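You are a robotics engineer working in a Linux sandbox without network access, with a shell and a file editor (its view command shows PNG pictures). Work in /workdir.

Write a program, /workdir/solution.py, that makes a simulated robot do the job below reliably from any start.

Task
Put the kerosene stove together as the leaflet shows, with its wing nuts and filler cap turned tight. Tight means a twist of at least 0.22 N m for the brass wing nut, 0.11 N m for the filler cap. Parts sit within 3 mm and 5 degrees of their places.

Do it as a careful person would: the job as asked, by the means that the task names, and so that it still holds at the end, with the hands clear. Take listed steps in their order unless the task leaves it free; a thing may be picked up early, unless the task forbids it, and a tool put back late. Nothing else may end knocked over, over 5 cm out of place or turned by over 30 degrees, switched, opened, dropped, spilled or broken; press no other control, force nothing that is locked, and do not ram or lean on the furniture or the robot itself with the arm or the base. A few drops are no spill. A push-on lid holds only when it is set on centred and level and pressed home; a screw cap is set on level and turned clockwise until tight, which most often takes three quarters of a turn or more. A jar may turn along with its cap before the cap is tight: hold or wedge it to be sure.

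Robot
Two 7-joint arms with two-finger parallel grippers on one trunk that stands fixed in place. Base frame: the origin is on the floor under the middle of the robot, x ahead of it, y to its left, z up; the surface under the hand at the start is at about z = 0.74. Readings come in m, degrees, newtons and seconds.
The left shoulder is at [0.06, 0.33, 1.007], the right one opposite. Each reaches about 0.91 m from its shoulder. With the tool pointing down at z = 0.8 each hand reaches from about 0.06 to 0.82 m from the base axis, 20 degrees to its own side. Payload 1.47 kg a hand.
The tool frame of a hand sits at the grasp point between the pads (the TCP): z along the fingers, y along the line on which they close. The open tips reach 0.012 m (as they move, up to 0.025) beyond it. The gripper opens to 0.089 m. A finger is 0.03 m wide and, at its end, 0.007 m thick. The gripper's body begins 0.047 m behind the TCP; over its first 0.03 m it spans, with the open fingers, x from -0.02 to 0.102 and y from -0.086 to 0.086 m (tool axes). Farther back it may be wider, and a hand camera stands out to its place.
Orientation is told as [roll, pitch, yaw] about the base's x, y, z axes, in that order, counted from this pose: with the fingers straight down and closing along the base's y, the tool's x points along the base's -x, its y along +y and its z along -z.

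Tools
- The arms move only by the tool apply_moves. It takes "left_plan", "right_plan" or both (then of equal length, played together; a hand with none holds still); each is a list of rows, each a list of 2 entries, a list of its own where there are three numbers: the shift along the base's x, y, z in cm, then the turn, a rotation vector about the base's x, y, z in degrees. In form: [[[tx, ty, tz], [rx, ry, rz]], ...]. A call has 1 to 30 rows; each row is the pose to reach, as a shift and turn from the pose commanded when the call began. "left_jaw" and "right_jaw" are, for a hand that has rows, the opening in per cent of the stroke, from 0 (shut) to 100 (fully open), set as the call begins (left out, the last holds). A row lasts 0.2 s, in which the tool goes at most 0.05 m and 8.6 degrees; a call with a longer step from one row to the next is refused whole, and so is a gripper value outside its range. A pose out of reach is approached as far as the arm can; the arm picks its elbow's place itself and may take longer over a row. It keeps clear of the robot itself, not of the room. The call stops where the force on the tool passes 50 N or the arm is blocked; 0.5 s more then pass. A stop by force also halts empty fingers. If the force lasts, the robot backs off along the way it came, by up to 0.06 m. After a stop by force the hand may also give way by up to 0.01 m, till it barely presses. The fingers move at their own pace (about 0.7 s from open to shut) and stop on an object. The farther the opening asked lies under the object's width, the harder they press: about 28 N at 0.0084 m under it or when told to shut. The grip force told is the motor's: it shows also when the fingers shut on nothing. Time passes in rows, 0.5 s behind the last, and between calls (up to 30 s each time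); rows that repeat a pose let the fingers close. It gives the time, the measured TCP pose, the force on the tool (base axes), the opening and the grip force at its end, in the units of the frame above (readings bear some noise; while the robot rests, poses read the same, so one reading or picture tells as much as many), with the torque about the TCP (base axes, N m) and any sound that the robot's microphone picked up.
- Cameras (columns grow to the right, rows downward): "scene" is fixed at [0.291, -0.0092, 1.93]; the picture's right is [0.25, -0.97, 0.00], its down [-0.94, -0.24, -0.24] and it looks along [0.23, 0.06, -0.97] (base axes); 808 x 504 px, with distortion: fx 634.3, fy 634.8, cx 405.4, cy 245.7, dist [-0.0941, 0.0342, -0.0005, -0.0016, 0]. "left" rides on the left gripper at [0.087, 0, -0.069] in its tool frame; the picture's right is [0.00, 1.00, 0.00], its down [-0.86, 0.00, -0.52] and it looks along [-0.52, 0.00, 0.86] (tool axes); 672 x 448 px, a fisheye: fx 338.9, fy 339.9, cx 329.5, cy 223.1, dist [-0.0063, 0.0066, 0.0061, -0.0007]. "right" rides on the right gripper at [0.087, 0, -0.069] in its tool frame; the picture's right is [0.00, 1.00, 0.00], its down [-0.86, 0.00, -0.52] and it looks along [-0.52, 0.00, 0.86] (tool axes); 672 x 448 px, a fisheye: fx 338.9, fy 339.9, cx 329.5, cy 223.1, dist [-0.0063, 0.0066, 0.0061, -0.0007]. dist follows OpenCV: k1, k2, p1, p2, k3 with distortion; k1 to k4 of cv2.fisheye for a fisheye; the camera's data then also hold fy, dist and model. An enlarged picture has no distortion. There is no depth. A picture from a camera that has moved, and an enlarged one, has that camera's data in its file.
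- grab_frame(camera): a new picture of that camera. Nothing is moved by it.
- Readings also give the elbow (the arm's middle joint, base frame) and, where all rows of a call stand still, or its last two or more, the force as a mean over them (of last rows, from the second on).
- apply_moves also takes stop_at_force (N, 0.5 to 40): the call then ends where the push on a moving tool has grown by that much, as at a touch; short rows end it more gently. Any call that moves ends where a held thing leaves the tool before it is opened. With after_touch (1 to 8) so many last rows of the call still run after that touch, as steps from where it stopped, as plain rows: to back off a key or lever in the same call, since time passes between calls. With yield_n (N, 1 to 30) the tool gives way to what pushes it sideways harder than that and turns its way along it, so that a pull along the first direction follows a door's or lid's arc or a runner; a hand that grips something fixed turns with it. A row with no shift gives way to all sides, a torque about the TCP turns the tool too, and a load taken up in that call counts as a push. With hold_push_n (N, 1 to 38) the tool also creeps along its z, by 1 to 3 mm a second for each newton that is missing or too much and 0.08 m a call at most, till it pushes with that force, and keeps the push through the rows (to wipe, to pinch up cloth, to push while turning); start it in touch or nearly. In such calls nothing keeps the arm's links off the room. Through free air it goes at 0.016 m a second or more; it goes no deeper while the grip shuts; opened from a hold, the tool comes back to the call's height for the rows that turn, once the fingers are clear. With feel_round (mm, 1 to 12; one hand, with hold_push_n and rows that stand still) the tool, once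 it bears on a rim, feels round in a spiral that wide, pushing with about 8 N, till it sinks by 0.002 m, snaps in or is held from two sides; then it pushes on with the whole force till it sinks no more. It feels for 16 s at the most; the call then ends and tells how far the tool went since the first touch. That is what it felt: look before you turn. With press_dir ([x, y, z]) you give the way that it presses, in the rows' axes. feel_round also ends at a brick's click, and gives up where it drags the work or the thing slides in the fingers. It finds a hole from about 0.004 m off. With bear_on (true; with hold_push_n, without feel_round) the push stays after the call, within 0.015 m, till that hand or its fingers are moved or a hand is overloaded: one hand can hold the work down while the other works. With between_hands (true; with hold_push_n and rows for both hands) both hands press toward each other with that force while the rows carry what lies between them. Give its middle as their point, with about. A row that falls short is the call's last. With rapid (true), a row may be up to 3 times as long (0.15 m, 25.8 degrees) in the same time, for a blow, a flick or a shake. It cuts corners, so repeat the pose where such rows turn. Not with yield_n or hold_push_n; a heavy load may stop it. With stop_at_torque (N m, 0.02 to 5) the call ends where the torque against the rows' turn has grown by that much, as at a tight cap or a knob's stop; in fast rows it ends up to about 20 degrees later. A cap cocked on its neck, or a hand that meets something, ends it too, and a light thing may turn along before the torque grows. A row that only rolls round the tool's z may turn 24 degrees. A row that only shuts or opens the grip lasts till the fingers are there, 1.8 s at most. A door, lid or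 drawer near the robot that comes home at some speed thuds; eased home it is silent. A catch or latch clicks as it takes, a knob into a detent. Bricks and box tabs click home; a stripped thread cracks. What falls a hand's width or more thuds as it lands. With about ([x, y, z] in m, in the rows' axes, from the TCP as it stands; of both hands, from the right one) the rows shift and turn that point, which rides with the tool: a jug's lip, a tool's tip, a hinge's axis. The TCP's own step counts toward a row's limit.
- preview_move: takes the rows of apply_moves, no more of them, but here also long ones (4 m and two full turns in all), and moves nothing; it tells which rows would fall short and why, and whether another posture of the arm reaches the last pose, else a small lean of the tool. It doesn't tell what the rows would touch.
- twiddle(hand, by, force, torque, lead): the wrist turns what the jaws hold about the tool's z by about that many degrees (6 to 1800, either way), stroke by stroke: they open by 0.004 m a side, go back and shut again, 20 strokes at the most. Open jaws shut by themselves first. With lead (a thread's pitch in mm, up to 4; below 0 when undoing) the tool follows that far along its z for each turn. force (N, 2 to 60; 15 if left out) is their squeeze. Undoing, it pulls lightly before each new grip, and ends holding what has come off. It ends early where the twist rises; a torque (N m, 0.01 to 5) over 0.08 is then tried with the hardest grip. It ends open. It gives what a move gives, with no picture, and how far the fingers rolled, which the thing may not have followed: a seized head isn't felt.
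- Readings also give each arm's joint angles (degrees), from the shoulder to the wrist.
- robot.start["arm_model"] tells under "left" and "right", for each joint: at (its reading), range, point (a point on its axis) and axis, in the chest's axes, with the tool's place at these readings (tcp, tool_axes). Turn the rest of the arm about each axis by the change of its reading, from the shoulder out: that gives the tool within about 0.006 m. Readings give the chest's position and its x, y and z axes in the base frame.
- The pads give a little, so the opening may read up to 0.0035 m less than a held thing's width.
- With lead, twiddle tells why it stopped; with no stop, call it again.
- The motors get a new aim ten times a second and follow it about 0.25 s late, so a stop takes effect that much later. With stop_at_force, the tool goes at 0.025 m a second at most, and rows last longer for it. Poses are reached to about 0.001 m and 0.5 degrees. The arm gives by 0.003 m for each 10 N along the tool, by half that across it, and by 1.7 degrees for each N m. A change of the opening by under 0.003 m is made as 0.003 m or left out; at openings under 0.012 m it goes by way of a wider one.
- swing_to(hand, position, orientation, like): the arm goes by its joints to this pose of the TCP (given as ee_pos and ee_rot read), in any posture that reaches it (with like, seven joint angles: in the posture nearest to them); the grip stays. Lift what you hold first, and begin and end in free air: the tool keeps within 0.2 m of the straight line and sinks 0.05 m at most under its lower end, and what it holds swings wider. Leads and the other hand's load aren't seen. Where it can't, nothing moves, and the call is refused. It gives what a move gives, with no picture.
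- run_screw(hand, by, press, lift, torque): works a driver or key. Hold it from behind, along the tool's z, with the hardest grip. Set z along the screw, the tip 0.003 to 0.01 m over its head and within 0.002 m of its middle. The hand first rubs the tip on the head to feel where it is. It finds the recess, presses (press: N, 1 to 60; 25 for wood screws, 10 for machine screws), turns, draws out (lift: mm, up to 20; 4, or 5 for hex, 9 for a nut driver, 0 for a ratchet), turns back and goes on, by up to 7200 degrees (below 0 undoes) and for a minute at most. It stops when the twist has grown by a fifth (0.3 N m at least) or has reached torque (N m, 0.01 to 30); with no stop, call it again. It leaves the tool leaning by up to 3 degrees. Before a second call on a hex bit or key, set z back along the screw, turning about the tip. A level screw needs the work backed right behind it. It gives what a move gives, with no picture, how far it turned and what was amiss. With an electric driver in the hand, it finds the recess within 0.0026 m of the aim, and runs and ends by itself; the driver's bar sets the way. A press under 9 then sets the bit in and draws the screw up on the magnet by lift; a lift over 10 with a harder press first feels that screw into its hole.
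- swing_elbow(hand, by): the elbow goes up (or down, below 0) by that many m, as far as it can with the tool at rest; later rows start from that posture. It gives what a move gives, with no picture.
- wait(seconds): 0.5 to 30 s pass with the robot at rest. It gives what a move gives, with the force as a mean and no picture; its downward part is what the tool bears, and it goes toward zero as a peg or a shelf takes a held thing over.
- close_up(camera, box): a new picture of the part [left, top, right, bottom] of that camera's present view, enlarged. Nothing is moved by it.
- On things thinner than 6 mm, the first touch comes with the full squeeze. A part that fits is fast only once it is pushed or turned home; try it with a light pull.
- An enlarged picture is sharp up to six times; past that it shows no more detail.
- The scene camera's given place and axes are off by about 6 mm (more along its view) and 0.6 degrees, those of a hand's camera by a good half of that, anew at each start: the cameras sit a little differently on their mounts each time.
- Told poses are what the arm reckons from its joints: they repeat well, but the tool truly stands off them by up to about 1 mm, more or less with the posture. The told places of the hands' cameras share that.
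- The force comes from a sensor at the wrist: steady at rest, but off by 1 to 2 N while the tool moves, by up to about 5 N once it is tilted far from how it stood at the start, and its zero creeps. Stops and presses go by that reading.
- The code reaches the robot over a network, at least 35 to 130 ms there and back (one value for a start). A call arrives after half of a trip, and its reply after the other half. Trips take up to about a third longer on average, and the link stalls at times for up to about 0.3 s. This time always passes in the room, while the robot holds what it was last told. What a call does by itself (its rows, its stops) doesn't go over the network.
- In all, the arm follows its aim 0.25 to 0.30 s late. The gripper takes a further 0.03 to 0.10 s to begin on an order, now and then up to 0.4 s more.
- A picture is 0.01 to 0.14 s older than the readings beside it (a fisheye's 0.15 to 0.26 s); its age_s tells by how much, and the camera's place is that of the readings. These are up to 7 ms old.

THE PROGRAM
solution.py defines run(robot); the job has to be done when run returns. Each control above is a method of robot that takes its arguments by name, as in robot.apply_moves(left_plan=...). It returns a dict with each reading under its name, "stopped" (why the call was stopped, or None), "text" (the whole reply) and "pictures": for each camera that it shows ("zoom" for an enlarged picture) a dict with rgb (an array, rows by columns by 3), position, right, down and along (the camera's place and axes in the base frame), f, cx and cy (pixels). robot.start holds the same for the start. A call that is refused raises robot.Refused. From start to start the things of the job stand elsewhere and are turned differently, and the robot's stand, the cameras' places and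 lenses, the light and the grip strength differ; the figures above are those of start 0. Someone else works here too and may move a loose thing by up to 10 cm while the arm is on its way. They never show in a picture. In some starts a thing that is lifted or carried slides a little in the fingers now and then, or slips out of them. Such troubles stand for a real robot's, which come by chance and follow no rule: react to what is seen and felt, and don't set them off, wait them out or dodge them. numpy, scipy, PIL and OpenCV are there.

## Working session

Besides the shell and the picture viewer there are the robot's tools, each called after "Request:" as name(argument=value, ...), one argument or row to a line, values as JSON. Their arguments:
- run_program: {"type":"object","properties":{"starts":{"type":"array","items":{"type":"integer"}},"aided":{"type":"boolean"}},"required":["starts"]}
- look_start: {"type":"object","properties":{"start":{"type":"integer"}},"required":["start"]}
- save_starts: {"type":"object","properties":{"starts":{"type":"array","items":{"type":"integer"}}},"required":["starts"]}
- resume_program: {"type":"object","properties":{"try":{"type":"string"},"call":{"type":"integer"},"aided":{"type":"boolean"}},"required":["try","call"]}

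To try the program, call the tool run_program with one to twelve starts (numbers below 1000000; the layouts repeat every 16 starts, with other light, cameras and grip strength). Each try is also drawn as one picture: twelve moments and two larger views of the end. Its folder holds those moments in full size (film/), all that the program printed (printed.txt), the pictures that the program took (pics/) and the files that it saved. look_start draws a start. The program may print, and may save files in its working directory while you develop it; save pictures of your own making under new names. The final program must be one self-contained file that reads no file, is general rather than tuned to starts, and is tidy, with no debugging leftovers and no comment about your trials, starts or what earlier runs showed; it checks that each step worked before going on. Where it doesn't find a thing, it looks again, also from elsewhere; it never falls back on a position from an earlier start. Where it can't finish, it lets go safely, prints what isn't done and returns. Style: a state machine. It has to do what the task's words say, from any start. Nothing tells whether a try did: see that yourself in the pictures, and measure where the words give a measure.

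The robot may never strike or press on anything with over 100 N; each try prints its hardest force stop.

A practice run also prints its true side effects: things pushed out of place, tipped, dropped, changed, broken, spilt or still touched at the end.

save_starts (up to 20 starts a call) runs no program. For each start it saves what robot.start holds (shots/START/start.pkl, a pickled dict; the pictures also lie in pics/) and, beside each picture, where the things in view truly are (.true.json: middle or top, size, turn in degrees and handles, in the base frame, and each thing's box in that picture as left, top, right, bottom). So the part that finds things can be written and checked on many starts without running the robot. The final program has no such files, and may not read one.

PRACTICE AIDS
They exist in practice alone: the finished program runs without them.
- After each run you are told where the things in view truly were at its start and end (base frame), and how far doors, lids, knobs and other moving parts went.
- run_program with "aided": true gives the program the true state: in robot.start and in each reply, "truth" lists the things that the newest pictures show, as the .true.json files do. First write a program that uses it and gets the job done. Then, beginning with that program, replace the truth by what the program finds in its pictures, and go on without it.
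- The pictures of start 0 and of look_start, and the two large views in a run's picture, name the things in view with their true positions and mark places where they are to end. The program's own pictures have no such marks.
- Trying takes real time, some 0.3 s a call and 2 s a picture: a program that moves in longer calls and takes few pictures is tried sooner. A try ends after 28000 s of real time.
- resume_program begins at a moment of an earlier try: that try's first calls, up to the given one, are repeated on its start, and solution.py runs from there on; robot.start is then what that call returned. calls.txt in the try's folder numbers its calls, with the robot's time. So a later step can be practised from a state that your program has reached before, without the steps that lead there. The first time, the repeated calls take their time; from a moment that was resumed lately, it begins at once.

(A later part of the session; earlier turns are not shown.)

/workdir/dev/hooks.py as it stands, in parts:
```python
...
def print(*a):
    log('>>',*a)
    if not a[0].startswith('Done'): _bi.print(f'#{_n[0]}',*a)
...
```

View /workdir/v/f071.png

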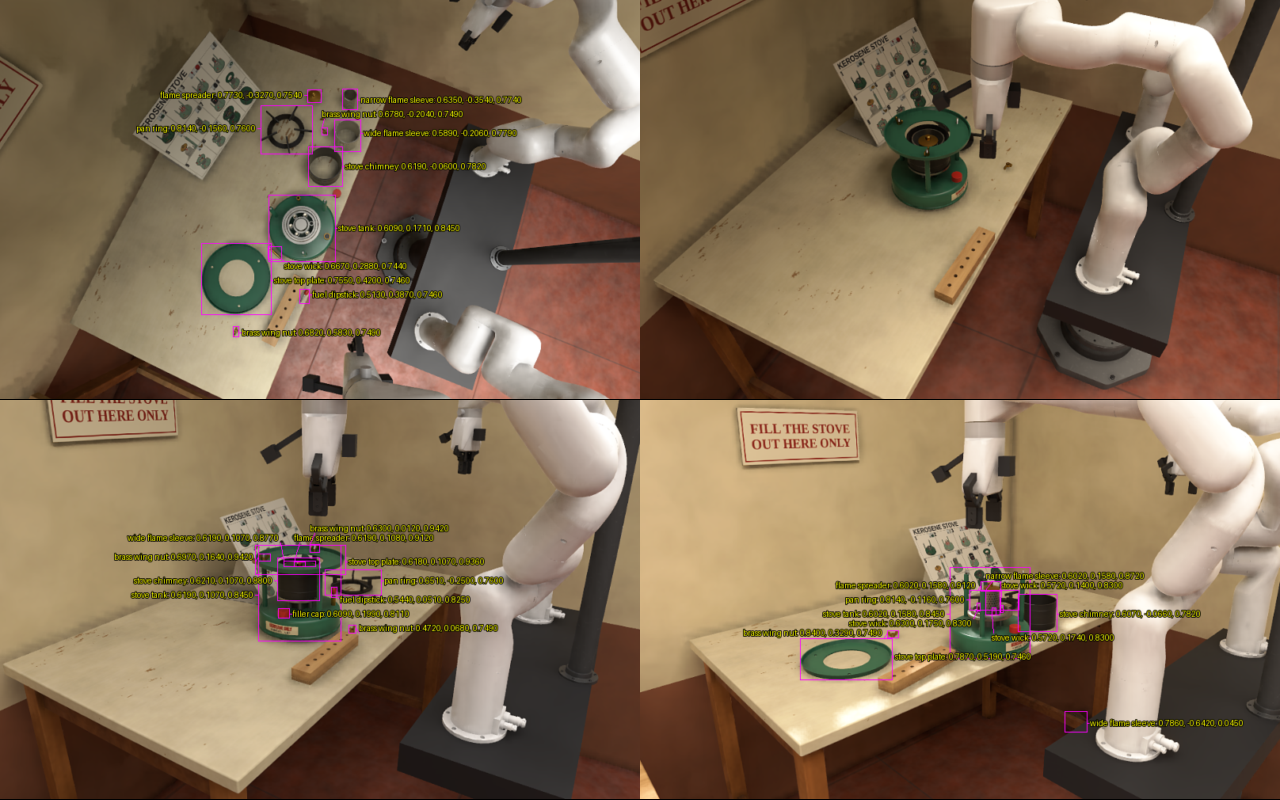

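```bash
cd /workdir && wc -l src/*.py && sed -n 1,254p src/g_task.py
```

```text
   341 src/a_geometry.py
   333 src/b_parts.py
   511 src/c_vision.py
   242 src/d_arm.py
   170 src/e_bench.py
   331 src/f_planner.py
   643 src/g_task.py
  2571 total


# ----------------------------------------------------------------------------------------------- the job

WORKSPACE = ((0.16, -0.62), (0.92, 0.74))
STATIONS = (((20, 0.42, 20), (15, 0.62, 35), (-25, 0.62, 35), (-45, 0.44, 20), (-10, 0.40, 15)),
            ((24, 0.35, 5), (15, 0.53, 25), (-5, 0.68, 30), (-42, 0.62, 25), (-30, 0.34, 5)))
PARTS = {"tank": 1, "plate": 1, "pan ring": 1, "chimney": 1, "wide sleeve": 1, "narrow sleeve": 1, "spreader": 1,
         "rack": 1, "cap": 1, "dipstick": 1, "nut": 3, "wick": 6}
PECKS = [(0, 0)] + [polar(radius * MM, heading + side) for radius, headings in
                    ((1.7, (0, 60, 120)), (3, (30, 150, 90)), (4.5, (0,))) for heading in headings for side in (0, 180)]
PATIENCE = 8


class State(Enum):
    SURVEY = "survey"
    SEEK = "seek"
    PLAN = "plan"
    FETCH = "fetch"
    PICK = "pick"
    SLIDE = "slide"
    AIM = "aim"
    INSERT = "insert"
    RELEASE = "release"
    CHECK = "check"
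    TIGHTEN = "tighten"
    INSPECT = "inspect"
    RESEAT = "reseat"
    RECOVER = "recover"
    FINISH = "finish"
    END = "end"


class Builder:
    """The state machine. Each state is a method that gives the next state or raises Trouble."""

    def __init__(self, robot):
        self.link = Link(robot)
        self.arms = [Arm(self.link, side) for side in ("left", "right")]
        self.bench = Bench(self.arms)
        self.planner = Planner(self.bench)
        self.seats = list(LEAFLET)
        self.surveyed = False
        self.placed = None
        self.errand = None
        self.lost = None
        self.riding = None
        self.inspections_left = 4
        self.scans = 0
        self.setbacks = 0
        self.rounds = 0
        self.misses = 0

    def run(self):
        state = State.SURVEY
        while state is not State.END:
            try:
                state = getattr(self, state.value)()
            except Trouble as trouble:
                print(f"Setback: {trouble}.")
                self.setbacks += 1
                if state in (State.FETCH, State.PICK, State.SLIDE, State.AIM, State.INSERT):
                    self.planner.failures.append(self.errand)
                state = State.RECOVER if self.setbacks < PATIENCE + 3 else State.FINISH

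    # Looking

    def survey(self):
        """Looks over the table with both hands, sets their cameras right on the tank and finds the parts."""
        for arm in self.arms[::-1]:
            arm.rise(max(0.0, 1.12 - arm.aim[2, 3]))
        for arm in sorted(self.arms, key=lambda arm: -arm.outward * arm.aim[1, 3]):
            arm.swing(arm.rest_pose)
        views = self.scan()
        found = search("tank", *LOOKS["tank"], sum(views.values(), []), [], WORKSPACE)
        if not found:
            raise Trouble("the tank isn't to be seen")
        self.bench.things = [found[0][1]]
        for arm in self.arms[::-1]:
            self.calibrate(arm, views[arm])
        self.discover(sum(views.values(), []), WORKSPACE)
        self.bench.stake_out(footprint(*self.bench.things))
        self.surveyed = True
        return State.SEEK

    def scan(self):
        """Each hand's views of the whole table, from other places than the time before."""
        views, stations = {arm: [] for arm in self.arms}, STATIONS[self.scans % len(STATIONS)]
        self.scans += 1
        for arm in self.arms:
            for heading, radius, pitch in stations:
                self.bench.travel(arm, arm.round_shoulder(heading, radius, 1.10, pitch), STROKE)
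                views[arm].append(arm.look())
            if arm.white is None:
                arm.white = table_colour(views[arm])
            for view in views[arm]:
                view.white = arm.white
        return views

    def calibrate(self, arm, views):
        """Finds how the hand's camera sits on its mount from views of the tank from several sides.

        From afar the tank looks much the same after a sixth of a turn; these near views tell which way round it is.
        """
        tank = self.bench.tank
        poses, leans = self.bench.viewpoints(arm, tank.middle, np.array([0.26, 0.32]) + 0.03 * (self.setbacks % 2))
        poses = poses[(leans < 52) & (poses[:, 2, 3] > HEADROOM)]
        close = []
        if len(poses):
            turns = Rotation.from_matrix(poses[:, :3, :3])
            spins = arm.joints(poses)[0][:, 6]
            chosen = [int(np.argmin(spins))]
            for _ in range(3):
                chosen.append(int(np.argmax(np.min([(turns * turns[index].inv()).magnitude() for index in chosen], 0))))
            for index in sorted(set(chosen), key=lambda index: spins[index]):
                self.bench.travel(arm, poses[index])
                close.append(arm.look(tank.edges))
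        close += clearest(views, tank.middle + (0, 0, 0.01), [])
        fits = [fit_mount(tank.at(tank.pose @ frame(yaw=yaw)), close, arm.mount) for yaw in range(0, 360, 60)]
        pose, mount, match = max(fits, key=lambda fitted: fitted[2].share)
        if match.share < max(SEEN, CLEAR - 0.05 - 0.1 * self.setbacks):
            raise Trouble(f"the {arm.side} camera doesn't show the tank clearly")
        tank.pose, arm.mount = pose, mount
        for view in views:
            view.pose = view.told @ mount

    def missing(self, kind):
        return PARTS[kind] - len(self.bench.all(kind))

    def discover(self, views, window):
        """Adds the missing parts that the views show within the window; in doubt a close look decides."""
        for kind in filter(self.missing, PARTS):
            for score, thing in self.candidates(kind, views, window):
                astray = outside(self.bench.outline, thing.position) > (0.15 if self.surveyed else 0.3)
                if self.missing(kind) and not astray and (score >= SURE and not self.surveyed or self.confirm(thing)):
                    self.bench.things.append(thing)

    def candidates(self, kind, views, window):
        """What may be missing parts of a kind, each with its score.

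        At first the wicks are in the rack. Once the work is under way, a part may have fallen over, or on to another.
        """
        def best(*places):
            found = [entry for area, ledge in places for looks in LOOKS[kind][:None if self.surveyed else 1]
                     for entry in search(kind, looks, views, self.bench.things, area, self.missing(kind), ledge)]
            return sorted(found, key=lambda entry: -entry[0])[:self.missing(kind) + 3]

        if self.surveyed or kind != "wick":
            yield from best((window, None))
        if self.surveyed and self.missing(kind) and SHAPES[kind].reach < 0.05:
            yield from best(*((around(other.position, other.shape.radius), other.position[2] + LEDGES[other.kind] * MM)
                              for other in self.bench.things if other.kind in LEDGES and other.standing))

    def confirm(self, thing):
        """Whether close looks show the thing about where it seems to be; notes how it lies there."""
        views = self.look_round(thing.middle, (0.2, 0.26, 0.34), thing.skin, 2)
        thing.pose = find_lie(thing, views, self.bench.things)[0]
        matches = [fit_at_rest(thing, [view], self.bench.things)[1] for view in views]
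        poorest = min((match.share for match in matches if match.shown >= 15), default=0)
        enough = any(match.count > 0.3 * len(view.visible_edges(thing, [])) for match, view in zip(matches, views))
        return poorest >= PLAIN and enough and not overlaps(thing, self.bench.things)

    def take_stock(self, rack):
        """Looks at the rack from near by, and notes the wicks in it."""
        for wick in self.bench.contents(rack):
            self.bench.forget(wick)
        views = self.look_round(rack.position, points=np.vstack([rack.edges, rack.edges + (0, 0, 0.04)]))
        rack.pose = find_near(rack, views, self.bench.others(rack))[0]
        for wick in wicks_in(rack, views, self.bench.things)[:self.missing("wick")]:
            self.bench.things.append(wick)
            self.bench.holders[wick] = rack
        self.discover(views, around(rack.position, 0.17))

    def seek(self):
        """Looks for missing parts: in the rack, round the place where one was lost, then over the whole table."""
        lost = self.lost
        for arm in self.outlooks(lost.top, (0.32, 0.4)) if lost is self.bench.tank else []:
            self.look_at_stove(arm.look())
        for rack in self.bench.all("rack") if self.missing("wick") else []:
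            self.take_stock(rack)
        if lost and self.missing(lost.kind):
            place = lost.spot[:3, 3]
            self.discover(self.look_round(place), around(place, 0.2))
            if self.missing(lost.kind) and self.confirm(lost):
                self.bench.things.append(lost)
        if any(map(self.missing, PARTS)):
            views, outline = sum(self.scan().values(), []), self.bench.outline
            self.forget_the_absent(views)
            self.discover(views, (outline.min(0) - 0.15, outline.max(0) + 0.15))
        if lost and not self.missing(lost.kind):
            self.lost = None
        return State.PLAN

    def forget_the_absent(self, views):
        for thing in self.bench.others(self.bench.tank, *self.bench.holders):
            others = self.bench.others(thing, *self.bench.contents(thing))
            match = fit_at_rest(thing, clearest(views, thing.top, others), others)[1]
            if match.share < SEEN / 2 and match.shown >= 20:
                self.bench.forget(thing)

    def look_round(self, point, distances=(0.32, 0.4), points=None, count=3):
        """Views of a place from different sides, enlarged to the points if any are given."""
        return [arm.look(points, 0.015) for arm in itertools.islice(self.outlooks(point, distances), count)]

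    def outlooks(self, point, distances):
        """Takes the nearer hand to one pose after another that shows the point from above; gives the hand at each."""
        arm = min(self.arms, key=lambda arm: length(arm.shoulder - point))
        poses, leans = self.bench.viewpoints(arm, point, distances)
        blockers = [thing for thing in self.bench.things if thing.distance(point[None])[0] > MM]
        leans = leans + 30 * hidden(point, (poses @ CAMERA)[:, :3, 3], blockers)
        poses = poses[leans < max(35, leans.min(initial=90) + 10)]
        eyes, chosen = (poses @ CAMERA)[:, :3, 3], []
        for _ in range(min(4, len(poses))):
            apart = np.min([length(eyes - eyes[index]) for index in chosen] or [-length(eyes - point)], 0)
            chosen.append(int(np.argmax(apart)))
            try:
                self.bench.travel(arm, poses[chosen[-1]], STROKE)
            except NoWay:
                continue
            yield arm

    def locate(self, thing, view, enough=SEEN):
        """Where the view shows a thing, which may have been moved with all that is on it; or None."""
        parts = self.bench.contents(thing)
        whole, others = thing.joined(parts), self.bench.others(thing, *parts)
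        pose, match = fit(whole, [view], others, reaches=COARSE)
        if match.share < PLAIN + 0.05 and thing.kind == "tank":
            moved, better = search_stove(whole, [thing, *parts], view, others)
            if better.share > match.share + 0.1:
                pose, match = moved, better
        if match.share >= enough:
            return pose
        if match.shown < 20 or thing.kind == "tank":
            return None
        looks = min(LOOKS[thing.kind], key=lambda looks: abs(looks.slant - lean(thing.pose)))
        for score, found in search(thing.kind, looks, [view], others, around(thing.position, 0.13)):
            if score >= SURE:
                turn = bearing(found.pose[:3, 0]) - bearing(thing.pose[:3, 0])
                return found.pose @ frame(yaw=wrap(turn, thing.shape.period or 360) - turn)
        return None

    def review(self, view, point):
        """Checks the things round the point against the view; tells whether one of them stands elsewhere."""
        moved = False
        for thing in self.bench.others(*self.bench.holders, *(arm.load.thing for arm in self.arms if arm.load)):
            near = length(thing.position[:2] - point[:2]) < (0.2 if self.setbacks else 0.12) + thing.shape.radius
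            enough = CLEAR if thing is self.bench.tank else SEEN
            pose = self.locate(thing, view, enough) if near and view.inside(view.project(thing.middle)) else None
            if pose is not None and length(thing.at(pose).middle - thing.middle) > max(6 * MM, thing.shape.reach / 12):
                print(f"The {thing.kind} stands elsewhere now.")
                self.bench.put(thing, pose)
                moved = True
        return moved
```

```bash
cd /workdir && sed -n 1,38p src/b_parts.py; sed -n 52,73p src/b_parts.py; sed -n 284,335p src/b_parts.py; ls runs/071_start190/pics | grep png | tail -12 | tr '\n' ' '; tail -5 runs/071_start190/calls.txt
```

```text
# ------------------------------------------------------------------------------------------------- parts

WICK_TUBES = [polar(34, angle) for angle in range(0, 360, 60)]
POSTS = [polar(96, angle) for angle in (90, 210, 330)]
NECK = polar(93, -90)
GAUGE_TUBE = polar(94.5, 30)
RACK_HOLES = [(x, 0, 8) for x in range(-90, 71, 32)]
BARS = range(0, 360, 72)


def sleeve(outer, height):
    return Shape([Tube(outer, outer - 3, 0, height)],
                 [circle(outer, height), circle(outer - 3, height), circle(outer, 0)],
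                 [Flank((outer, outer), (4, height - 4))])


def wing(yaw):
    profile = [(6.5, 9.3), (7.5, 15), (10, 17.5), (13, 18), (16, 16.5), (17, 13), (15, 8.5), (7.5, 3)]
    return [polyline(*[(x, y, z) for x, z in profile], yaw=yaw, step=1.5) for y in (-1.7, 1.7)]


SHAPES = {
    "tank": Shape(
        [Tube(114, 0, 0, 60), Tube(36, 0, 60, 91), Tube(64, 41, 91, 98.2), Tube(53.9, 48.8, 98, 106.2),
         Tube(27, 0, 91, 98.2), Tube(19, 0, 98, 110.2), Tube(10.4, 8.7, 60, 76.2, NECK),
         Tube(6.6, 4.4, 60, 84.2, GAUGE_TUBE)]
        + [Tube(7.3, 5.3, 60, 101.2, at) for at in WICK_TUBES]
        + [tube for at in POSTS for tube in (Tube(7, 0, 60, 190, at), Tube(3, 0, 190, 211, at))],
        [circle(19, 110.2), circle(22.05, 98.2), circle(27, 98.2), circle(41, 98.2), circle(48.8, 106.2),
         circle(53.9, 106.2), circle(64, 98.2)]
        + [circle(radius, 101.2, at) for at in WICK_TUBES for radius in (5.3, 7.3)]
        + [circle(radius, 76.2, NECK) for radius in (8.7, 10.4)]
        + [circle(radius, 84.2, GAUGE_TUBE) for radius in (4.4, 6.6)]
        + [edge for at in POSTS for edge in (circle(7, 190, at), circle(2.2, 211, at))],
        [flank for at in POSTS for flank in (Flank((7, 7), (110, 186), at), Flank((3, 3), (193, 209), at))],
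        period=360),
    "narrow sleeve": sleeve(26, 68),
    "wide sleeve": sleeve(46, 78),
    "chimney": sleeve(60, 84),
    "spreader": Shape([Tube(22, 0, 0, 6), Tube(28, 0, 6, 9), Tube(7.5, 0, 9, 28)],
                      [circle(28, 9), circle(28, 6)], [Flank((7.5, 7.5), (16, 25))]),
    "plate": Shape(
        [Tube(120.5, 62.2, 0, 2.5), Tube(120.5, 117.5, 0, 12)],
        [circle(120.5, 12), circle(117.5, 12), circle(120.5, 0), circle(62.2, 2.5)]
        + [circle(4, 2.5, at) for at in POSTS], period=120),
    "nut": Shape(
        [Tube(7, 3.15, 0, 9), Box((6, 17), (-1.7, 1.7), (7, 17)), Box((6, 17), (-1.7, 1.7), (7, 17), 180)],
        [circle(7.5, 0), circle(6.8, 9.3), circle(3.35, 9.3), *wing(0), *wing(180)],
        lathe((7.5, 0), (6.8, 9.3)), period=180, step=4 * MM),
    "pan ring": Shape(
        [Tube(60, 54, 0, 6), Tube(72, 54, 6, 10)]
        + [box for yaw in BARS for box in (Box((34, 101), (-3, 3), (29, 41), yaw),
                                           Box((56, 70), (-3, 3), (10, 29), yaw))],
        [circle(72, 10), circle(54, 10)]
        + [polyline((36, y, z), (99, y, z), yaw=yaw, step=5) for yaw in BARS for y in (-3, 3) for z in (29, 41)],
        period=72),
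}

    wide: float
    torque: float
    winged: bool


CAP_THREAD = Thread(2.0, 4.5, 4.0, 0, 42, 0.2, False)
NUT_THREAD = Thread(1.0, 6.5, 10.5, 8, 40, 0.34, True)


@dataclass(eq=False)
class Seat:
    """Where a part belongs on the tank, with heights in mm.

    Its foot is home at level. Counted from there, it is brought at hover, meets its guide at entry, is surely in
    the guide below inside, and is let go at drop or, without one, where it bears.
    """
    kind: str
    spot: tuple
    level: float
    hover: float
    entry: float
    inside: float
    drop: float = None
    yaws: range = ANY_TURN
    thread: Thread = None
    guide: str = "tank"

    @property
    def rest(self):
        """How far over its home the part is when the hand lets go."""
        return (self.thread.slack if self.thread else self.drop or 0) * MM

    def pose(self, yaw=0):
        return frame(np.array([*self.spot, self.level]) * MM, yaw=yaw)


MIDDLE = (0, 0)
LEAFLET = [
    *(Seat("wick", spot, 60, 62, 41, 30, drop=9) for spot in WICK_TUBES),
    Seat("dipstick", GAUGE_TUBE, 60, 45, 24, 14, drop=3),
    Seat("cap", NECK, 62, 40, 14, 8, thread=CAP_THREAD),
    Seat("narrow sleeve", MIDDLE, 98.2, 40, 14, 3),
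    Seat("spreader", MIDDLE, 160.2, 35, 6, 3),
    Seat("wide sleeve", MIDDLE, 98.2, 105, 71, 6.5, drop=5),
    Seat("chimney", MIDDLE, 98.2, 105, 78, 7, drop=6.5),
    Seat("plate", MIDDLE, 190, 42, 21, 3, yaws=range(0, 360, 120)),
    *(Seat("nut", spot, 192.5, 40, 18.5, 14, thread=NUT_THREAD) for spot in POSTS),
    Seat("pan ring", MIDDLE, 186.5, 50, 6, 3, yaws=range(-90, 270, 72), guide="plate"),
]
ON_THE_TABLE = Seat("any", MIDDLE, 0, 95, 8, 14)
967_zoom.png 971_zoom.png 973_zoom.png 977_zoom.png 979_zoom.png 981_zoom.png 983_zoom.png 988_right.png 990_right.png 992_right.png 996_zoom.png 998_zoom.png 1101 2557.2 s apply_moves
1102 2560.7 s apply_moves
1103 2564.2 s apply_moves
1104 2567.5 s apply_moves
1105 2571.3 s apply_moves
```

```bash
cd /workdir && sed -n 327,425p src/g_task.py; echo ...; awk '/def recover/{f=1} f' src/g_task.py; sed -n 1,71p src/e_bench.py
```

```text
    def slide(self):
        """Draws a thing along the table, and looks how it has swung about the fingers."""
        thing, arm = self.errand.thing, self.errand.arm
        load, arm.load = arm.load, None
        poses = drawn(arm.aim @ load.pose, self.target) @ inverse(load.pose)
        room = min(4, arm.room(poses[[0, -1]]).min())
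        stopped = arm.follow([arm.within_reach(pose, room) for pose in poses], stop_at_force=25)
        self.bench.put(thing, shifted(self.target, *(arm.pose @ load.pose - self.target)[:2, 3]))
        pads = frame((arm.pose @ frame((0, 0, 11 * MM)))[:3, 3])
        arm.set_jaws(load.grip.opening)
        arm.rise(load.grip.lift)
        if thing is self.bench.tank:
            pose = self.locate(thing, next(self.outlooks(thing.top, (0.32, 0.4)), arm).look())
        else:
            view, others = arm.look(), self.bench.others(thing, *self.bench.contents(thing))
            pose, match = find_near(best_place(thing, [view], others, span(-45, 45, 0.5), about=pads), [view], others)
            pose = pose if match.share >= SEEN else self.locate(thing, view)
        if pose is not None:
            self.bench.put(thing, pose)
        if stopped:
            raise Trouble(f"the {thing.kind} wouldn't slide ({stopped})")
        return State.PLAN

    def aim(self):
        """Carries the part over its place, and looks how it sits in the fingers and where the tank stands."""
        thing, arm, seat = self.errand.thing, self.errand.arm, self.errand.seat
        clear = max(seat.hover, 236 - seat.level) if seat is not ON_THE_TABLE else seat.hover
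        heights = np.linspace(clear, seat.hover, 8) * MM
        above = [shifted(self.target @ inverse(arm.load.pose), z=height) for height in heights]
        self.bench.travel(arm, next((pose for pose in above if arm.room(pose) > 2), above[-1]))
        thing.pose = arm.pose @ arm.load.pose
        if seat is not ON_THE_TABLE:
            if not self.look_at_stove(arm.look()):
                raise Trouble("the tank isn't where it was")
            self.bench.move(arm, shifted(self.target @ inverse(arm.load.pose), z=seat.hover * MM))
        elif self.review(arm.look(), self.target[:3, 3]):
            self.misses += 1
            raise Trouble(f"things have moved where the {thing.kind} was to be put down")
        thing.pose = arm.pose @ arm.load.pose
        mouth = thing.at(shifted(self.target, z=seat.entry * MM))
        view = arm.look(np.vstack([thing.skin, mouth.skin]))
        if not (self.look_at_load(arm, view) or seat is ON_THE_TABLE) or not arm.holding:
            raise Trouble(f"the {thing.kind} isn't to be seen in the fingers")
        if seat is not ON_THE_TABLE:
            self.look_at_guide(seat, view)
        return State.INSERT

    def look_at_load(self, arm, view):
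        """Notes how the part sits in the fingers; tells whether the view shows it there."""
        thing = arm.load.thing
        pads = arm.pose @ frame((0, 0, fingertip(arm.opening) - 6 * MM))
        pose, match = find_held(thing.at(arm.pose @ arm.load.taken), view, self.bench.others(thing), pads)
        if match.share >= SEEN:
            thing.pose, arm.load.pose = pose, inverse(arm.pose) @ pose
        return match.share >= SEEN

    def look_at_stove(self, view):
        """Notes where the tank stands; tells whether that is about where it stood. Small changes count only in part."""
        tank = self.bench.tank
        pose = self.locate(tank, view)
        if pose is None:
            return False
        shift, turn = step_between(tank.pose, pose)
        weight = 0.35 if length(shift) < 4 * MM and length(turn) < 1.5 else 1
        self.bench.put(tank, shifted(tank.pose, *weight * shift) @ frame(yaw=weight * turn[2]))
        return length(shift) < 15 * MM and length(turn) < 8

    def look_at_guide(self, seat, view):
        """Notes more exactly where the stove stands, by that part of it which guides the next one."""
        tank, guide = self.bench.tank, self.bench.all(seat.guide)[0]
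        pose, match = find_exactly(guide, view, self.bench.others(guide))
        if match.share >= PLAIN + 0.05:
            self.bench.put(tank, shifted(tank.pose, *pose[:2, 3] - guide.position[:2]))

    def insert(self):
        """Lowers the part by feel; where it lands on a rim, tries again a little to the side."""
        thing, arm, seat = self.errand.thing, self.errand.arm, self.errand.seat
        home, opening = self.target @ inverse(arm.load.pose), arm.opening
        if self.planner.effort(arm, shifted(home, z=seat.rest + 5 * MM)[None], opening, 0, [], 75)[0] == np.inf:
            raise Trouble(f"the {thing.kind} sits so askew that the hand can't set it right")
        for peck in PECKS @ frame(yaw=-arm.yaw)[:2, :2]:
            if self.lower(arm, shifted(home, *peck), seat) or not arm.holding:
                return State.RELEASE
            arm.go(shifted(arm.aim, z=home[2, 3] + (seat.entry + 6) * MM - arm.aim[2, 3]))
            if abs(arm.opening - opening) > 1.5 * MM:
                raise Trouble(f"the {thing.kind} has shifted in the fingers")
        raise Trouble(f"the {thing.kind} doesn't go into its place")

    @staticmethod
    def lower(arm, home, seat):
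        """Takes the hand straight down toward its pose at the seat; tells whether the part went into its guide.

        A nut that stops on the point of its post gets a second push. A wide part that catches with its far side
        only twists the wrist.
        """
        def height():
            return (arm.pose[2, 3] - home[2, 3]) / MM

        end = -3 if seat.drop is None else seat.drop
...
    def recover(self):
        """Takes the hands away from the work, and tries the errand again or puts the part down."""
        for arm in self.arms:
            if arm.load and not arm.holding:
                thing = arm.load.thing
                thing.pose = arm.pose @ arm.load.pose
                if self.errand.seat is not ON_THE_TABLE and length(thing.position[:2] - self.target[:2, 3]) < 5 * MM:
                    return State.RELEASE
                thing.pose, arm.load = thing.spot @ laid_down(thing), None
                self.lose(thing)
            if not arm.load and not arm.is_at(arm.rest_pose):
                arm.set_jaws(min(STROKE, arm.opening + 10 * MM))
            if arm.aim[2, 3] < HEADROOM + 0.1:
                arm.rise(0.06)
        if not self.surveyed:
            return State.SURVEY
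        arm = next((arm for arm in self.arms if arm.load), None)
        if not arm:
            return State.SEEK if self.lost else State.PLAN
        self.misses += 1
        if self.setbacks >= PATIENCE or self.misses >= 2:
            self.errand = self.planner.set_down(arm) or self.errand
        return State.AIM

    def finish(self):
        """Puts down whatever is still held, takes the hands clear and tells what isn't done."""
        for step in (self.take_aside, self.let_go, self.bench.park):
            for arm in self.arms:
                try:
                    step(arm)
                except Trouble as trouble:
                    print(f"Setback: {trouble}.")
        left = ", ".join(part.kind for part in (self.riding, *self.seats) if part)
        print(f"Not done: {left}." if left else "The stove is put together.")
        return State.END

    def take_aside(self, arm):
        errand = arm.load and self.planner.set_down(arm)
        if errand:
            self.bench.travel(arm, shifted(errand.goal @ inverse(arm.load.pose), z=errand.grip.lift))

    @staticmethod
    def let_go(arm):
        load, arm.load = arm.load, None
        if load:
            arm.touch(shifted(arm.aim, z=TABLE - arm.aim[2, 3]))
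            arm.set_jaws(load.grip.release)
            arm.rise(load.grip.lift)


def run(robot):
    Builder(robot).run()


# ------------------------------------------------------------------------------------ the table and paths

ROOMY = 0.03
HEADROOM = TABLE + 0.265


def hull(points):
    return cv2.convexHull(points[:, :2].astype(np.float32))[:, 0]


def footprint(*things):
    return hull(np.vstack([thing.skin for thing in things]))


def outside(outline, point):
    """How far the point lies outside the outline; inside it is below zero."""
    return -cv2.pointPolygonTest(outline, (float(point[0]), float(point[1])), True)


def gap(one, other):
    return min(outside(outline, point) for outline, points in ((one, other), (other, one)) for point in points)


class Bench:
    """What stands where, and the ways round it.

    The parts' common outline lies on the table, and neither the leaflet nor a wall stands within it.
    """

    def __init__(self, arms):
        self.arms = arms
        self.things = []
        self.holders = {}
        self.stake_out(np.float32([(0.1, -0.3), (0.7, -0.3), (0.7, 0.4), (0.1, 0.4)]))

    def stake_out(self, outline):
        """Notes the outline, and how far back and to the sides the hands may go."""
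        xs, ys = np.linspace(outline, np.roll(outline, 1, 0), 30).reshape(-1, 2).T
        self.outline, self.across = outline, span(ys.min(), ys.max(), 0.02)
        self.back = np.where(np.abs(ys - self.across[:, None]) < 0.15, xs, 0).max(1) + 0.09
        self.sides = min(ys.min() - 0.22, -0.6), max(ys.max() + 0.22, 0.6)

    def all(self, kind):
        return [thing for thing in self.things if thing.kind == kind]

    @property
    def tank(self):
        return self.all("tank")[0]

    def others(self, *left_out):
        return [thing for thing in self.things if thing not in left_out]

    def contents(self, holder):
        return [part for part in self.holders if self.holders[part] is holder]

    def put(self, thing, pose):
        """Notes a thing's pose; what sits in or on it goes along."""
        for part in self.contents(thing):
            part.pose = pose @ inverse(thing.pose) @ part.pose
        thing.pose = pose

    def loose(self, kind):
        return [thing for thing in self.all(kind) if self.holders.get(thing) is not self.tank]

    def forget(self, thing):
        for part in (*self.contents(thing), thing):
            self.things.remove(part)
            self.holders.pop(part, None)
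```

```bash
cd /workdir && python3 - <<'E'
import cv2,glob,re,numpy as np
fs=sorted(glob.glob('runs/071_start190/pics/*.png'),key=lambda f:int(re.findall(r'/(\d+)_',f)[-1]))
print([f.split('/')[-1][:-4] for f in fs[-75:]])
sel=fs[-12:]
ims=[]
for f in sel:
    im=cv2.resize(cv2.imread(f),(336,224)); cv2.putText(im,f.split('/')[-1][:-4],(3,15),0,0.5,(0,255,255),1); ims.append(im)
cv2.imwrite('v/f190.png',np.vstack([np.hstack(ims[i:i+4]) for i in range(0,12,4)]))
E
```

```text
['967_zoom', '971_zoom', '973_zoom', '977_zoom', '979_zoom', '981_zoom', '983_zoom', '988_right', '990_right', '992_right', '996_zoom', '998_zoom', '1000_zoom', '1002_zoom', '1004_zoom', '1006_zoom', '1010_zoom', '1012_zoom', '1016_zoom', '1018_zoom', '1022_zoom', '1027_zoom', '1031_left', '1033_left', '1035_left', '1037_left', '1039_left', '1043_right', '1045_right', '1047_right', '1049_right', '1051_right', '1055_zoom', '1059_zoom', '1061_zoom', '1063_zoom', '1067_zoom', '1069_zoom', '1071_zoom', '1074_zoom', '1076_zoom', '1078_zoom', '1082_right', '1084_right', '1086_right', '1090_zoom', '1092_zoom', '1094_zoom', '1096_zoom', '1098_zoom', '1100_zoom', '1102_zoom', '1104_zoom', '1108_zoom', '1111_zoom', '1115_zoom', '1119_zoom', '1123_left', '1125_left', '1127_left', '1129_left', '1131_left', '1135_right', '1137_right', '1139_right', '1141_right', '1143_right', '1147_zoom', '1149_zoom', '1151_zoom', '1153_zoom', '1155_zoom', '1157_zoom', '1159_zoom', '1164_zoom']
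```

View /workdir/v/f190.png

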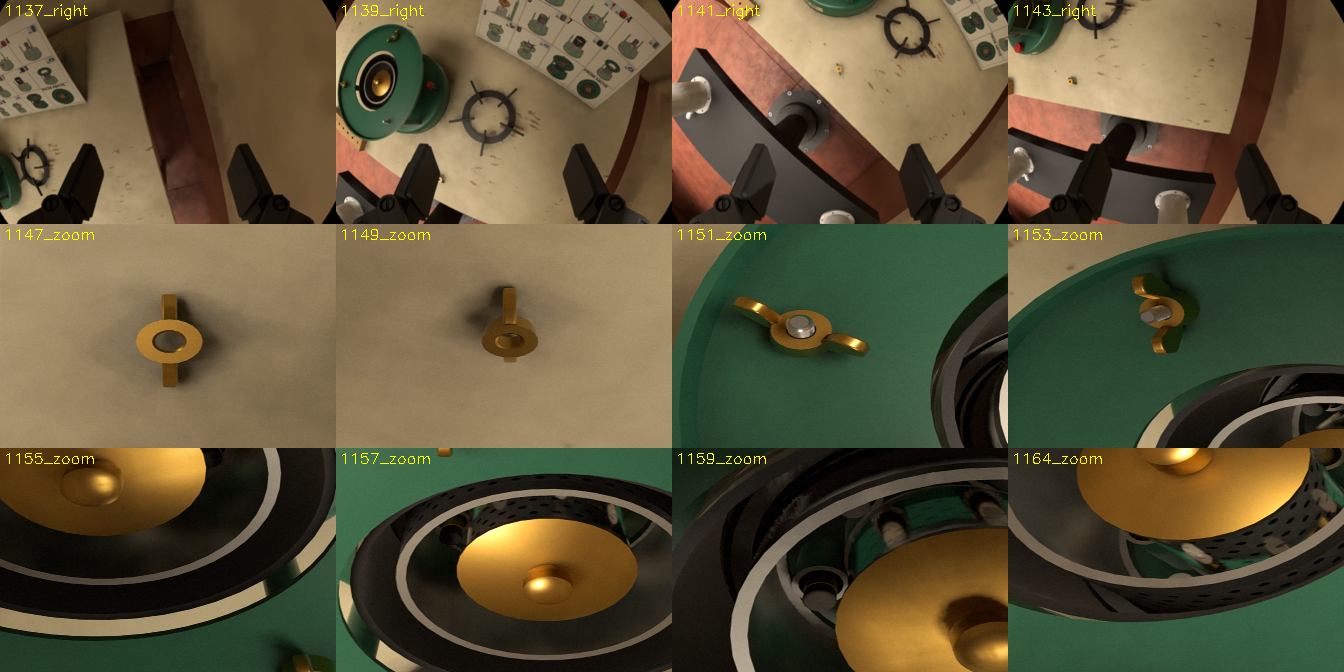

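```bash
cd /workdir && python3 - <<'E'
import cv2,glob,re,numpy as np
def pics(s): return sorted(glob.glob(f'runs/071_start{s}/pics/*.png'),key=lambda f:int(re.findall(r'/(\d+)_',f)[-1]))
print([f.split('/')[-1][:-4] for f in pics(195)[125:175]])
sel=pics(194)[-4:]+pics(187)[-4:]
ims=[]
for f in sel:
    im=cv2.resize(cv2.imread(f),(336,224)); cv2.putText(im,f.split('/')[1][-3:]+' '+f.split('/')[-1][:-4],(3,15),0,0.5,(0,255,255),1); ims.append(im)
cv2.imwrite('v/f194.png',np.vstack([np.hstack(ims[i:i+4]) for i in range(0,len(ims),4)]))
print([f.split('/')[-1][:-4] for f in pics(187)[-45:]])
E
sed -n 238,275p src/c_vision.py; grep -n -A22 "^def find_lie" src/c_vision.py; grep -n -A12 "^def overlaps" src/c_vision.py; ls dev
```

```text
['492_zoom', '494_zoom', '497_right', '499_right', '503_right', '505_zoom', '507_zoom', '509_zoom', '511_zoom', '514_zoom', '516_zoom', '520_left', '522_left', '524_left', '526_left', '528_left', '532_right', '534_right', '536_right', '538_right', '540_right', '543_zoom', '545_zoom', '547_zoom', '549_zoom', '551_zoom', '553_zoom', '555_right', '557_right', '561_right', '564_zoom', '567_zoom', '569_zoom', '571_zoom', '573_zoom', '575_zoom', '577_zoom', '579_zoom', '581_zoom', '583_zoom', '588_left', '590_left', '592_left', '594_left', '596_left', '600_right', '602_right', '604_right', '606_right', '608_right']
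['107_right', '108_zoom', '115_right', '116_zoom', '127_left', '128_zoom', '137_left', '140_left', '141_zoom', '150_left', '152_left', '153_zoom', '162_left', '166_left', '167_zoom', '173_left', '175_zoom', '182_zoom', '184_left', '185_zoom', '192_left', '194_zoom', '200_zoom', '202_left', '203_zoom', '213_zoom', '215_zoom', '217_zoom', '220_zoom', '222_zoom', '224_left', '225_zoom', '231_left', '234_zoom', '240_zoom', '242_left', '243_zoom', '249_left', '252_zoom', '258_zoom', '260_left', '261_zoom', '268_left', '270_zoom', '276_zoom']
    edges: tuple = ()
    colour: str = None
    band: tuple = (0, 0)
    longer: float = 0
    apart: float = 1
    slant: float = 0


LOOKS = {
    "tank": [Looks(98, (27, 41, 64))],
    "plate": [Looks(7, (62, 120), "green", (66, 116))],
    "pan ring": [Looks(10, (54, 72), "black", (56, 70))],
    "chimney": [Looks(84, (57, 60)), Looks(75, (60,), "black", (0, 54), longer=-18, slant=90)],
    "wide sleeve": [Looks(78, (43, 46)), Looks(60, (46,), "pierced", (0, 38), longer=-7, slant=90)],
    "narrow sleeve": [Looks(68, (23, 26)), Looks(33, (26,), "pierced", (0, 20), longer=8, slant=90)],
    "spreader": [Looks(9, (28,), "brass", (0, 26)), Looks(18, (), "brass", (0, 22), slant=137)],
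    "rack": [Looks(28, (), "wood", (0, 23), longer=95)],
    "cap": [Looks(17, (15,), "red", (0, 14)), Looks(20, (), "red", (0, 11), slant=90)],
    "dipstick": [Looks(8, (), "red", (0, 7), apart=2.5, slant=83.5)],
    "nut": [Looks(9, (), "brass", (0, 8))],
    "wick": [Looks(26, (), "brass", (0, 4)), Looks(4, (4,), "brass", (0, 3), longer=23, slant=90)],
}
LEDGES = {"tank": 60, "rack": 32, "plate": 2.5, "pan ring": 0, "chimney": 0, "wide sleeve": 0}
CELL = 2 * MM
FAINT, SURE = 0.1, 0.28


def table_colour(views):
    """The colour that one camera gives to the bare table."""
    points = np.array(list(itertools.product(span(0.3, 0.8, 0.01), span(-0.45, 0.45, 0.01), [TABLE])))
    colours = np.vstack([view.sample(view.rgb, pixels[view.inside(pixels)][None])[0]
                         for view in views for pixels in [view.project(points)]]) + 4.0
    ratio = colours[:, 1] / colours[:, 0]
    plain = colours[(ratio > 0.72) & (ratio < 1.15)]
    return np.median(plain[plain[:, 1] > np.percentile(plain[:, 1], 35)], 0)


def coloured(rgb, white, colour):
419:def find_lie(thing, views, others):
420-    """The pose of a thing that rests about where it is thought to be, on whichever of its sides, or askew."""
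421-    spot = shifted(thing.spot, z=thing.skin[:, 2].min() - TABLE)
422-    poses = [thing.pose] + [spot @ resting(thing.kind, lie.slant)
423-                            for lie in LIES[thing.kind] if lie.on_table and lie is not lie_of(thing)]
424-    pose, match = max((find_near(thing.at(pose), views, others) for pose in poses),
425-                      key=lambda fitted: fitted[1].share ** 2 * fitted[1].count)
426-    if match.share < CLEAR and any(other.distance(thing.skin).min() < 0.01 for other in others):
427-        askew, better = find_askew(thing.at(pose), views, others)
428-        if better.share > match.share + 0.15:
429-            return askew, better
430-    return pose, match
431-
432-
433-def likeliest(thing, poses, views, others, grain):
434-    """Those ten of the poses in which the thing's edges lie on the most contrast."""
435-    scores = np.zeros(len(poses))
436-    for view in views:
437-        edges = view.visible_edges(thing, others)
438-        if len(edges):
439-            scores += view.contrast(poses, edges[::1 + len(edges) // 200], grain)
440-    return poses[np.argsort(-scores)[:10]]
441-
ba.py
build.sh
cal.py
cal2.py
cal33.pk
cal34.pk
cal35.pk
cal36.pk
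cal38.pk
cal39.pk
cal40.pk
cal43.pk
cal44.pk
cal45.pk
cal46.pk
cal47.pk
ch.py
ch2.py
ch3.py
col.py
conf.py
dbg.pk
dbg1.py
det.py
e1.py
e10.py
e11.py
e12.py
e13.py
e14.py
e15.py
e16.py
e17.py
e18.py
e2.py
e20.py
e21.py
e22.py
e23.py
e24.py
e25.py
e26.py
e27.py
e28.py
e3.py
e4.py
e5.py
e6.py
e7.py
e8.py
e9.py
ed.py
exp_ends.py
fitdip.py
fitprof.py
fitw.py
fitw2.py
gv.py
held.py
held2.py
hooks.py
ins.py
kin.py
last.sh
lay.py
lay2.py
layout0.pk
layout1.pk
layout10.pk
layout11.pk
layout2.pk
layout3.pk
layout33.pk
layout34.pk
layout35.pk
layout36.pk
layout38.pk
layout39.pk
layout4.pk
layout40.pk
layout43.pk
layout44.pk
layout45.pk
layout46.pk
layout47.pk
layout5.pk
layout6.pk
layout64.pk
layout65.pk
layout66.pk
layout67.pk
layout68.pk
layout69.pk
layout7.pk
layout70.pk
layout71.pk
layout72.pk
layout73.pk
layout74.pk
layout75.pk
layout76.pk
layout77.pk
layout78.pk
layout79.pk
layout8.pk
layout80.pk
layout81.pk
layout82.pk
layout83.pk
layout84.pk
layout85.pk
layout86.pk
layout87.pk
layout9.pk
lib.py
m1.txt
m2.txt
map.py
mock.py
mockf.py
mont.py
moved.py
near.py
nuts.py
nv.py
o.png
old_task.py
pecks.py
pk.py
pv.py
r1.py
r2.py
r3.py
r4.py
reg.py
rv.py
seg.sh
slips.py
st.py
sv.py
t.py
t1.py
t2.py
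t5.py
t6.py
t7.py
t8.py
things_030_start5.pk
things_031_start33.pk
things_031_start34.pk
things_031_start35.pk
things_031_start36.pk
things_031_start38.pk
things_031_start39.pk
things_031_start40.pk
things_031_start43.pk
things_031_start44.pk
things_031_start45.pk
things_031_start46.pk
things_031_start47.pk
top.py
tw.py
v_.py
vis.py
xlib.py
```

View /workdir/v/f194.png

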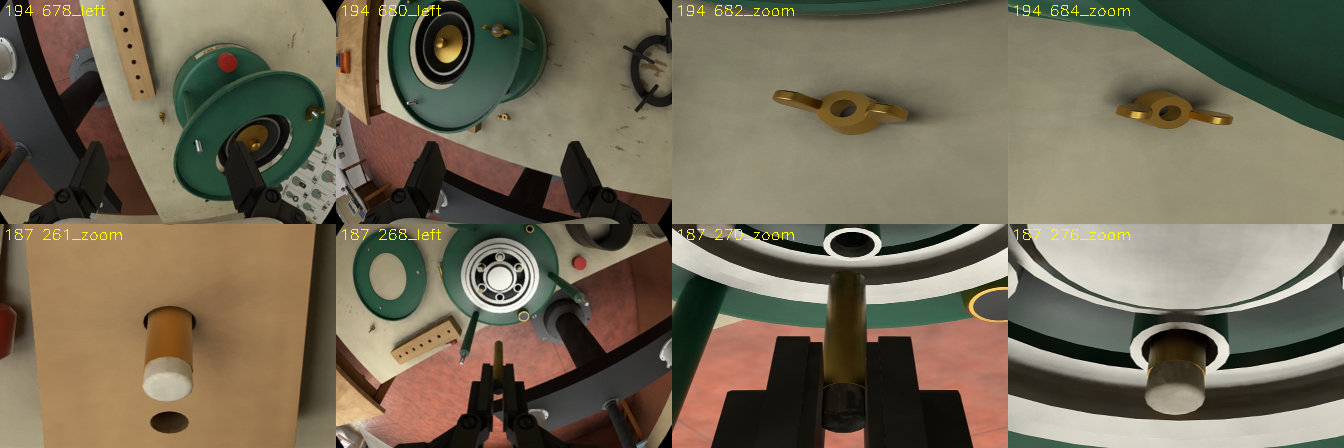

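```bash
cd /workdir && cat dev/near.py; echo ------; cat dev/mock.py | head -70; echo -----; cat dev/pk.py; python3 - <<'E'
import cv2,glob,re,numpy as np
def pics(s): return sorted(glob.glob(f'runs/071_start{s}/pics/*.png'),key=lambda f:int(re.findall(r'/(\d+)_',f)[-1]))
print([f.split('/')[-1][:-4] for f in pics(195)[82:125]])
E
```

```text
# offline: a small part close beside the tank (plate on or off); is there a grip?
from mock import *
import lib
b=layout(76); B=b.bench; tank=B.tank
print(tank.position)
keep={k:B.all(k)[0] for k in ('nut','dipstick','cap','plate','spreader','pan ring','chimney')}
keep['plate'].pose=tank.pose@LEAFLET[-5].pose(); keep['chimney'].pose=tank.pose@LEAFLET[-6].pose()
def trial(kind,on):
    th=keep[kind]; B.things=[tank,th]+[keep[k] for k in on]; B.holders={keep[k]:tank for k in on}; out=[]
    for g in (8,15,25,40,55):
        rng=np.random.default_rng(g); ok=0
        for i in range(16):
            a=90+i*180/15; th.pose=frame((*(tank.position[:2]+polar(0.114+g*MM+th.shape.radius,a)),TABLE),yaw=rng.uniform(0,360))@resting(kind,LIES[kind][0].slant)
            th.pose=shifted(th.pose,*polar(g*MM-gap(footprint(th),footprint(tank)),a))
            ok+=bool(b.planner.errand(th))
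        out.append(f'{g}mm:{ok}/16')
    print(kind,on,*out,flush=True)
trial('nut',['plate','chimney']); trial('dipstick',[]); trial('cap',[]); trial('spreader',[]); trial('pan ring',['plate'])
LIES['nut'][0].grips+=pinches((0,0,5),3,14.5,26,(45,-45))+pinches((0,0,13),8,34,44,(45,-45),frame(yaw=90),1.5)
trial('nut',['plate','chimney'])
------
# offline planning bench: ideal arms
import sys, pickle, json, time, os
sys.path.insert(0,'/workdir/dev')
from lib import *
np.set_printoptions(precision=3,suppress=True,linewidth=170)
class Fake:
    class Refused(Exception): pass
    def __init__(s,start): s.start=start
def put(b,a,pose,w=None):
    a.aim=pose; b.link.readings[a.side+'_ee_pos']=pose[:3,3]; b.link.readings[a.side+'_ee_rot']=tool_angles(pose)
    if w is not None: b.link.readings[a.side+'_width']=w
def layout(s):
    b=Builder(Fake(pickle.load(open(f'/workdir/shots/0/start.pkl','rb')))); B=b.bench
    B.things=[Thing(k,SHAPES[k],p) for k,p in pickle.load(open(f'/workdir/dev/layout{s}.pk','rb'))]
    if not B.all('wick'): B.things+=[Thing('wick',SHAPES['wick'],B.all('rack')[0].pose@frame(np.array(h)*MM)) for h in RACK_HOLES]
    for w in B.all('wick'): B.holders[w]=B.all('rack')[0]
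    for a in b.arms: put(b,a,a.rest_pose)
    B.stake_out(footprint(*B.things))
    return b
def route(B,a,goal,w): return B.route(a,np.array([a.aim,goal]),w,B.obstacles(a),a.load)
def play(b,name):
    B=b.bench; out=[]; cpu=0; n=0
    while b.seats and n<40:
        seat=b.seats[0]; t0=time.time(); n+=1
        try: e=b.planner.fetch_tank_near() or b.planner.next_errand(seat)
        except Trouble as t:
            out.append(f'FAIL {t}'); b.seats.pop(0)
            if 'tank' in str(t): break
            [B.forget(x) for x in B.loose(seat.kind)[:1]]; continue
        a,th=e.arm,e.thing; t1=time.time()-t0
        for o in b.arms:
            if o is not a: put(b,o,o.rest_pose)
        h=shifted(th.pose@e.grip.pose,z=e.grip.lift); r1=route(B,a,h,e.grip.opening); put(b,a,h,e.grip.width)
        a.load=Load(th,inverse(e.grip.pose),e.grip); h2=shifted(e.goal@e.grip.pose,z=e.seat.hover*MM); r2=route(B,a,h2,e.grip.width) if not e.grip.draws else 1; a.load=None
        put(b,a,h2,e.grip.release); d=length(e.goal[:2,3]-th.position[:2]); B.put(th,e.goal); B.holders.pop(th,None)
        tilt=180-lean(h)
        o=f"{th.kind[:4]}:{a.side[0]}{e.effort:.1f}"+(f"/{tilt:.0f}°" if tilt>2 else '')+(f">{180-lean(h2):.0f}°" if abs(180-lean(h2)-tilt)>2 else '')+('' if r1 is not None and r2 is not None else ' NOROUTE')+(f' cpu{t1:.0f}' if t1>3 else '')
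        if e.seat is ON_THE_TABLE: o=f'[{o} by {d*1000:.0f}]'
        else:
            B.holders[th]=B.tank; b.seats.pop(0)
            if seat.thread:
                try: a,hi,lo=b.planner.turning_room(th,th.position+(0,0,(seat.thread.slack+seat.thread.tips+2)*MM+0.024),seat.thread); o+=f'({a.side[0]}{hi-lo:.0f})'
                except Trouble as t: o+=' FAIL turn'
        out.append(o)
    print(name,' '.join(out),flush=True)
if __name__=='__main__':
    for s in map(int,sys.argv[1:]): play(layout(s),s)
-----
import re,sys,numpy as np
V=lambda l,k:np.array(re.search(rf' {k}(-?\d\S+)',l)[1].split(','),float)
for a in sys.argv[1:]:
    d,n=a.split(':'); L=open(f'/workdir/runs/{d[:3]}_start{d[4:]}/log.txt').read().splitlines()
    i=next(i for i,l in enumerate(L) if l.startswith(f'#{n} ')); p0=V(L[i],'P'); out=[]; up=L[i]
    for l in L[i:]:
        if not l.startswith('#'): break
        if 'force=' in l: q=V(l,'P')-p0; out.append(f"({q[0]:.1f},{q[1]:.1f}){-q[2]-6:.1f}"+('' if 'force on' in l else '*'))
    print(a,'P',p0,'R',V(L[i],'R'),' '.join(out))
['301_zoom', '306_right', '307_zoom', '314_right', '316_zoom', '322_zoom', '328_zoom', '330_zoom', '393_right', '394_zoom', '401_right', '403_zoom', '409_zoom', '411_right', '412_zoom', '418_right', '420_zoom', '426_zoom', '429_right', '430_zoom', '438_right', '440_right', '444_right', '446_zoom', '449_zoom', '451_zoom', '453_zoom', '455_zoom', '457_zoom', '461_left', '463_left', '465_left', '467_left', '470_left', '474_right', '476_right', '478_right', '480_right', '482_right', '484_zoom', '486_zoom', '488_zoom', '490_zoom']
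```

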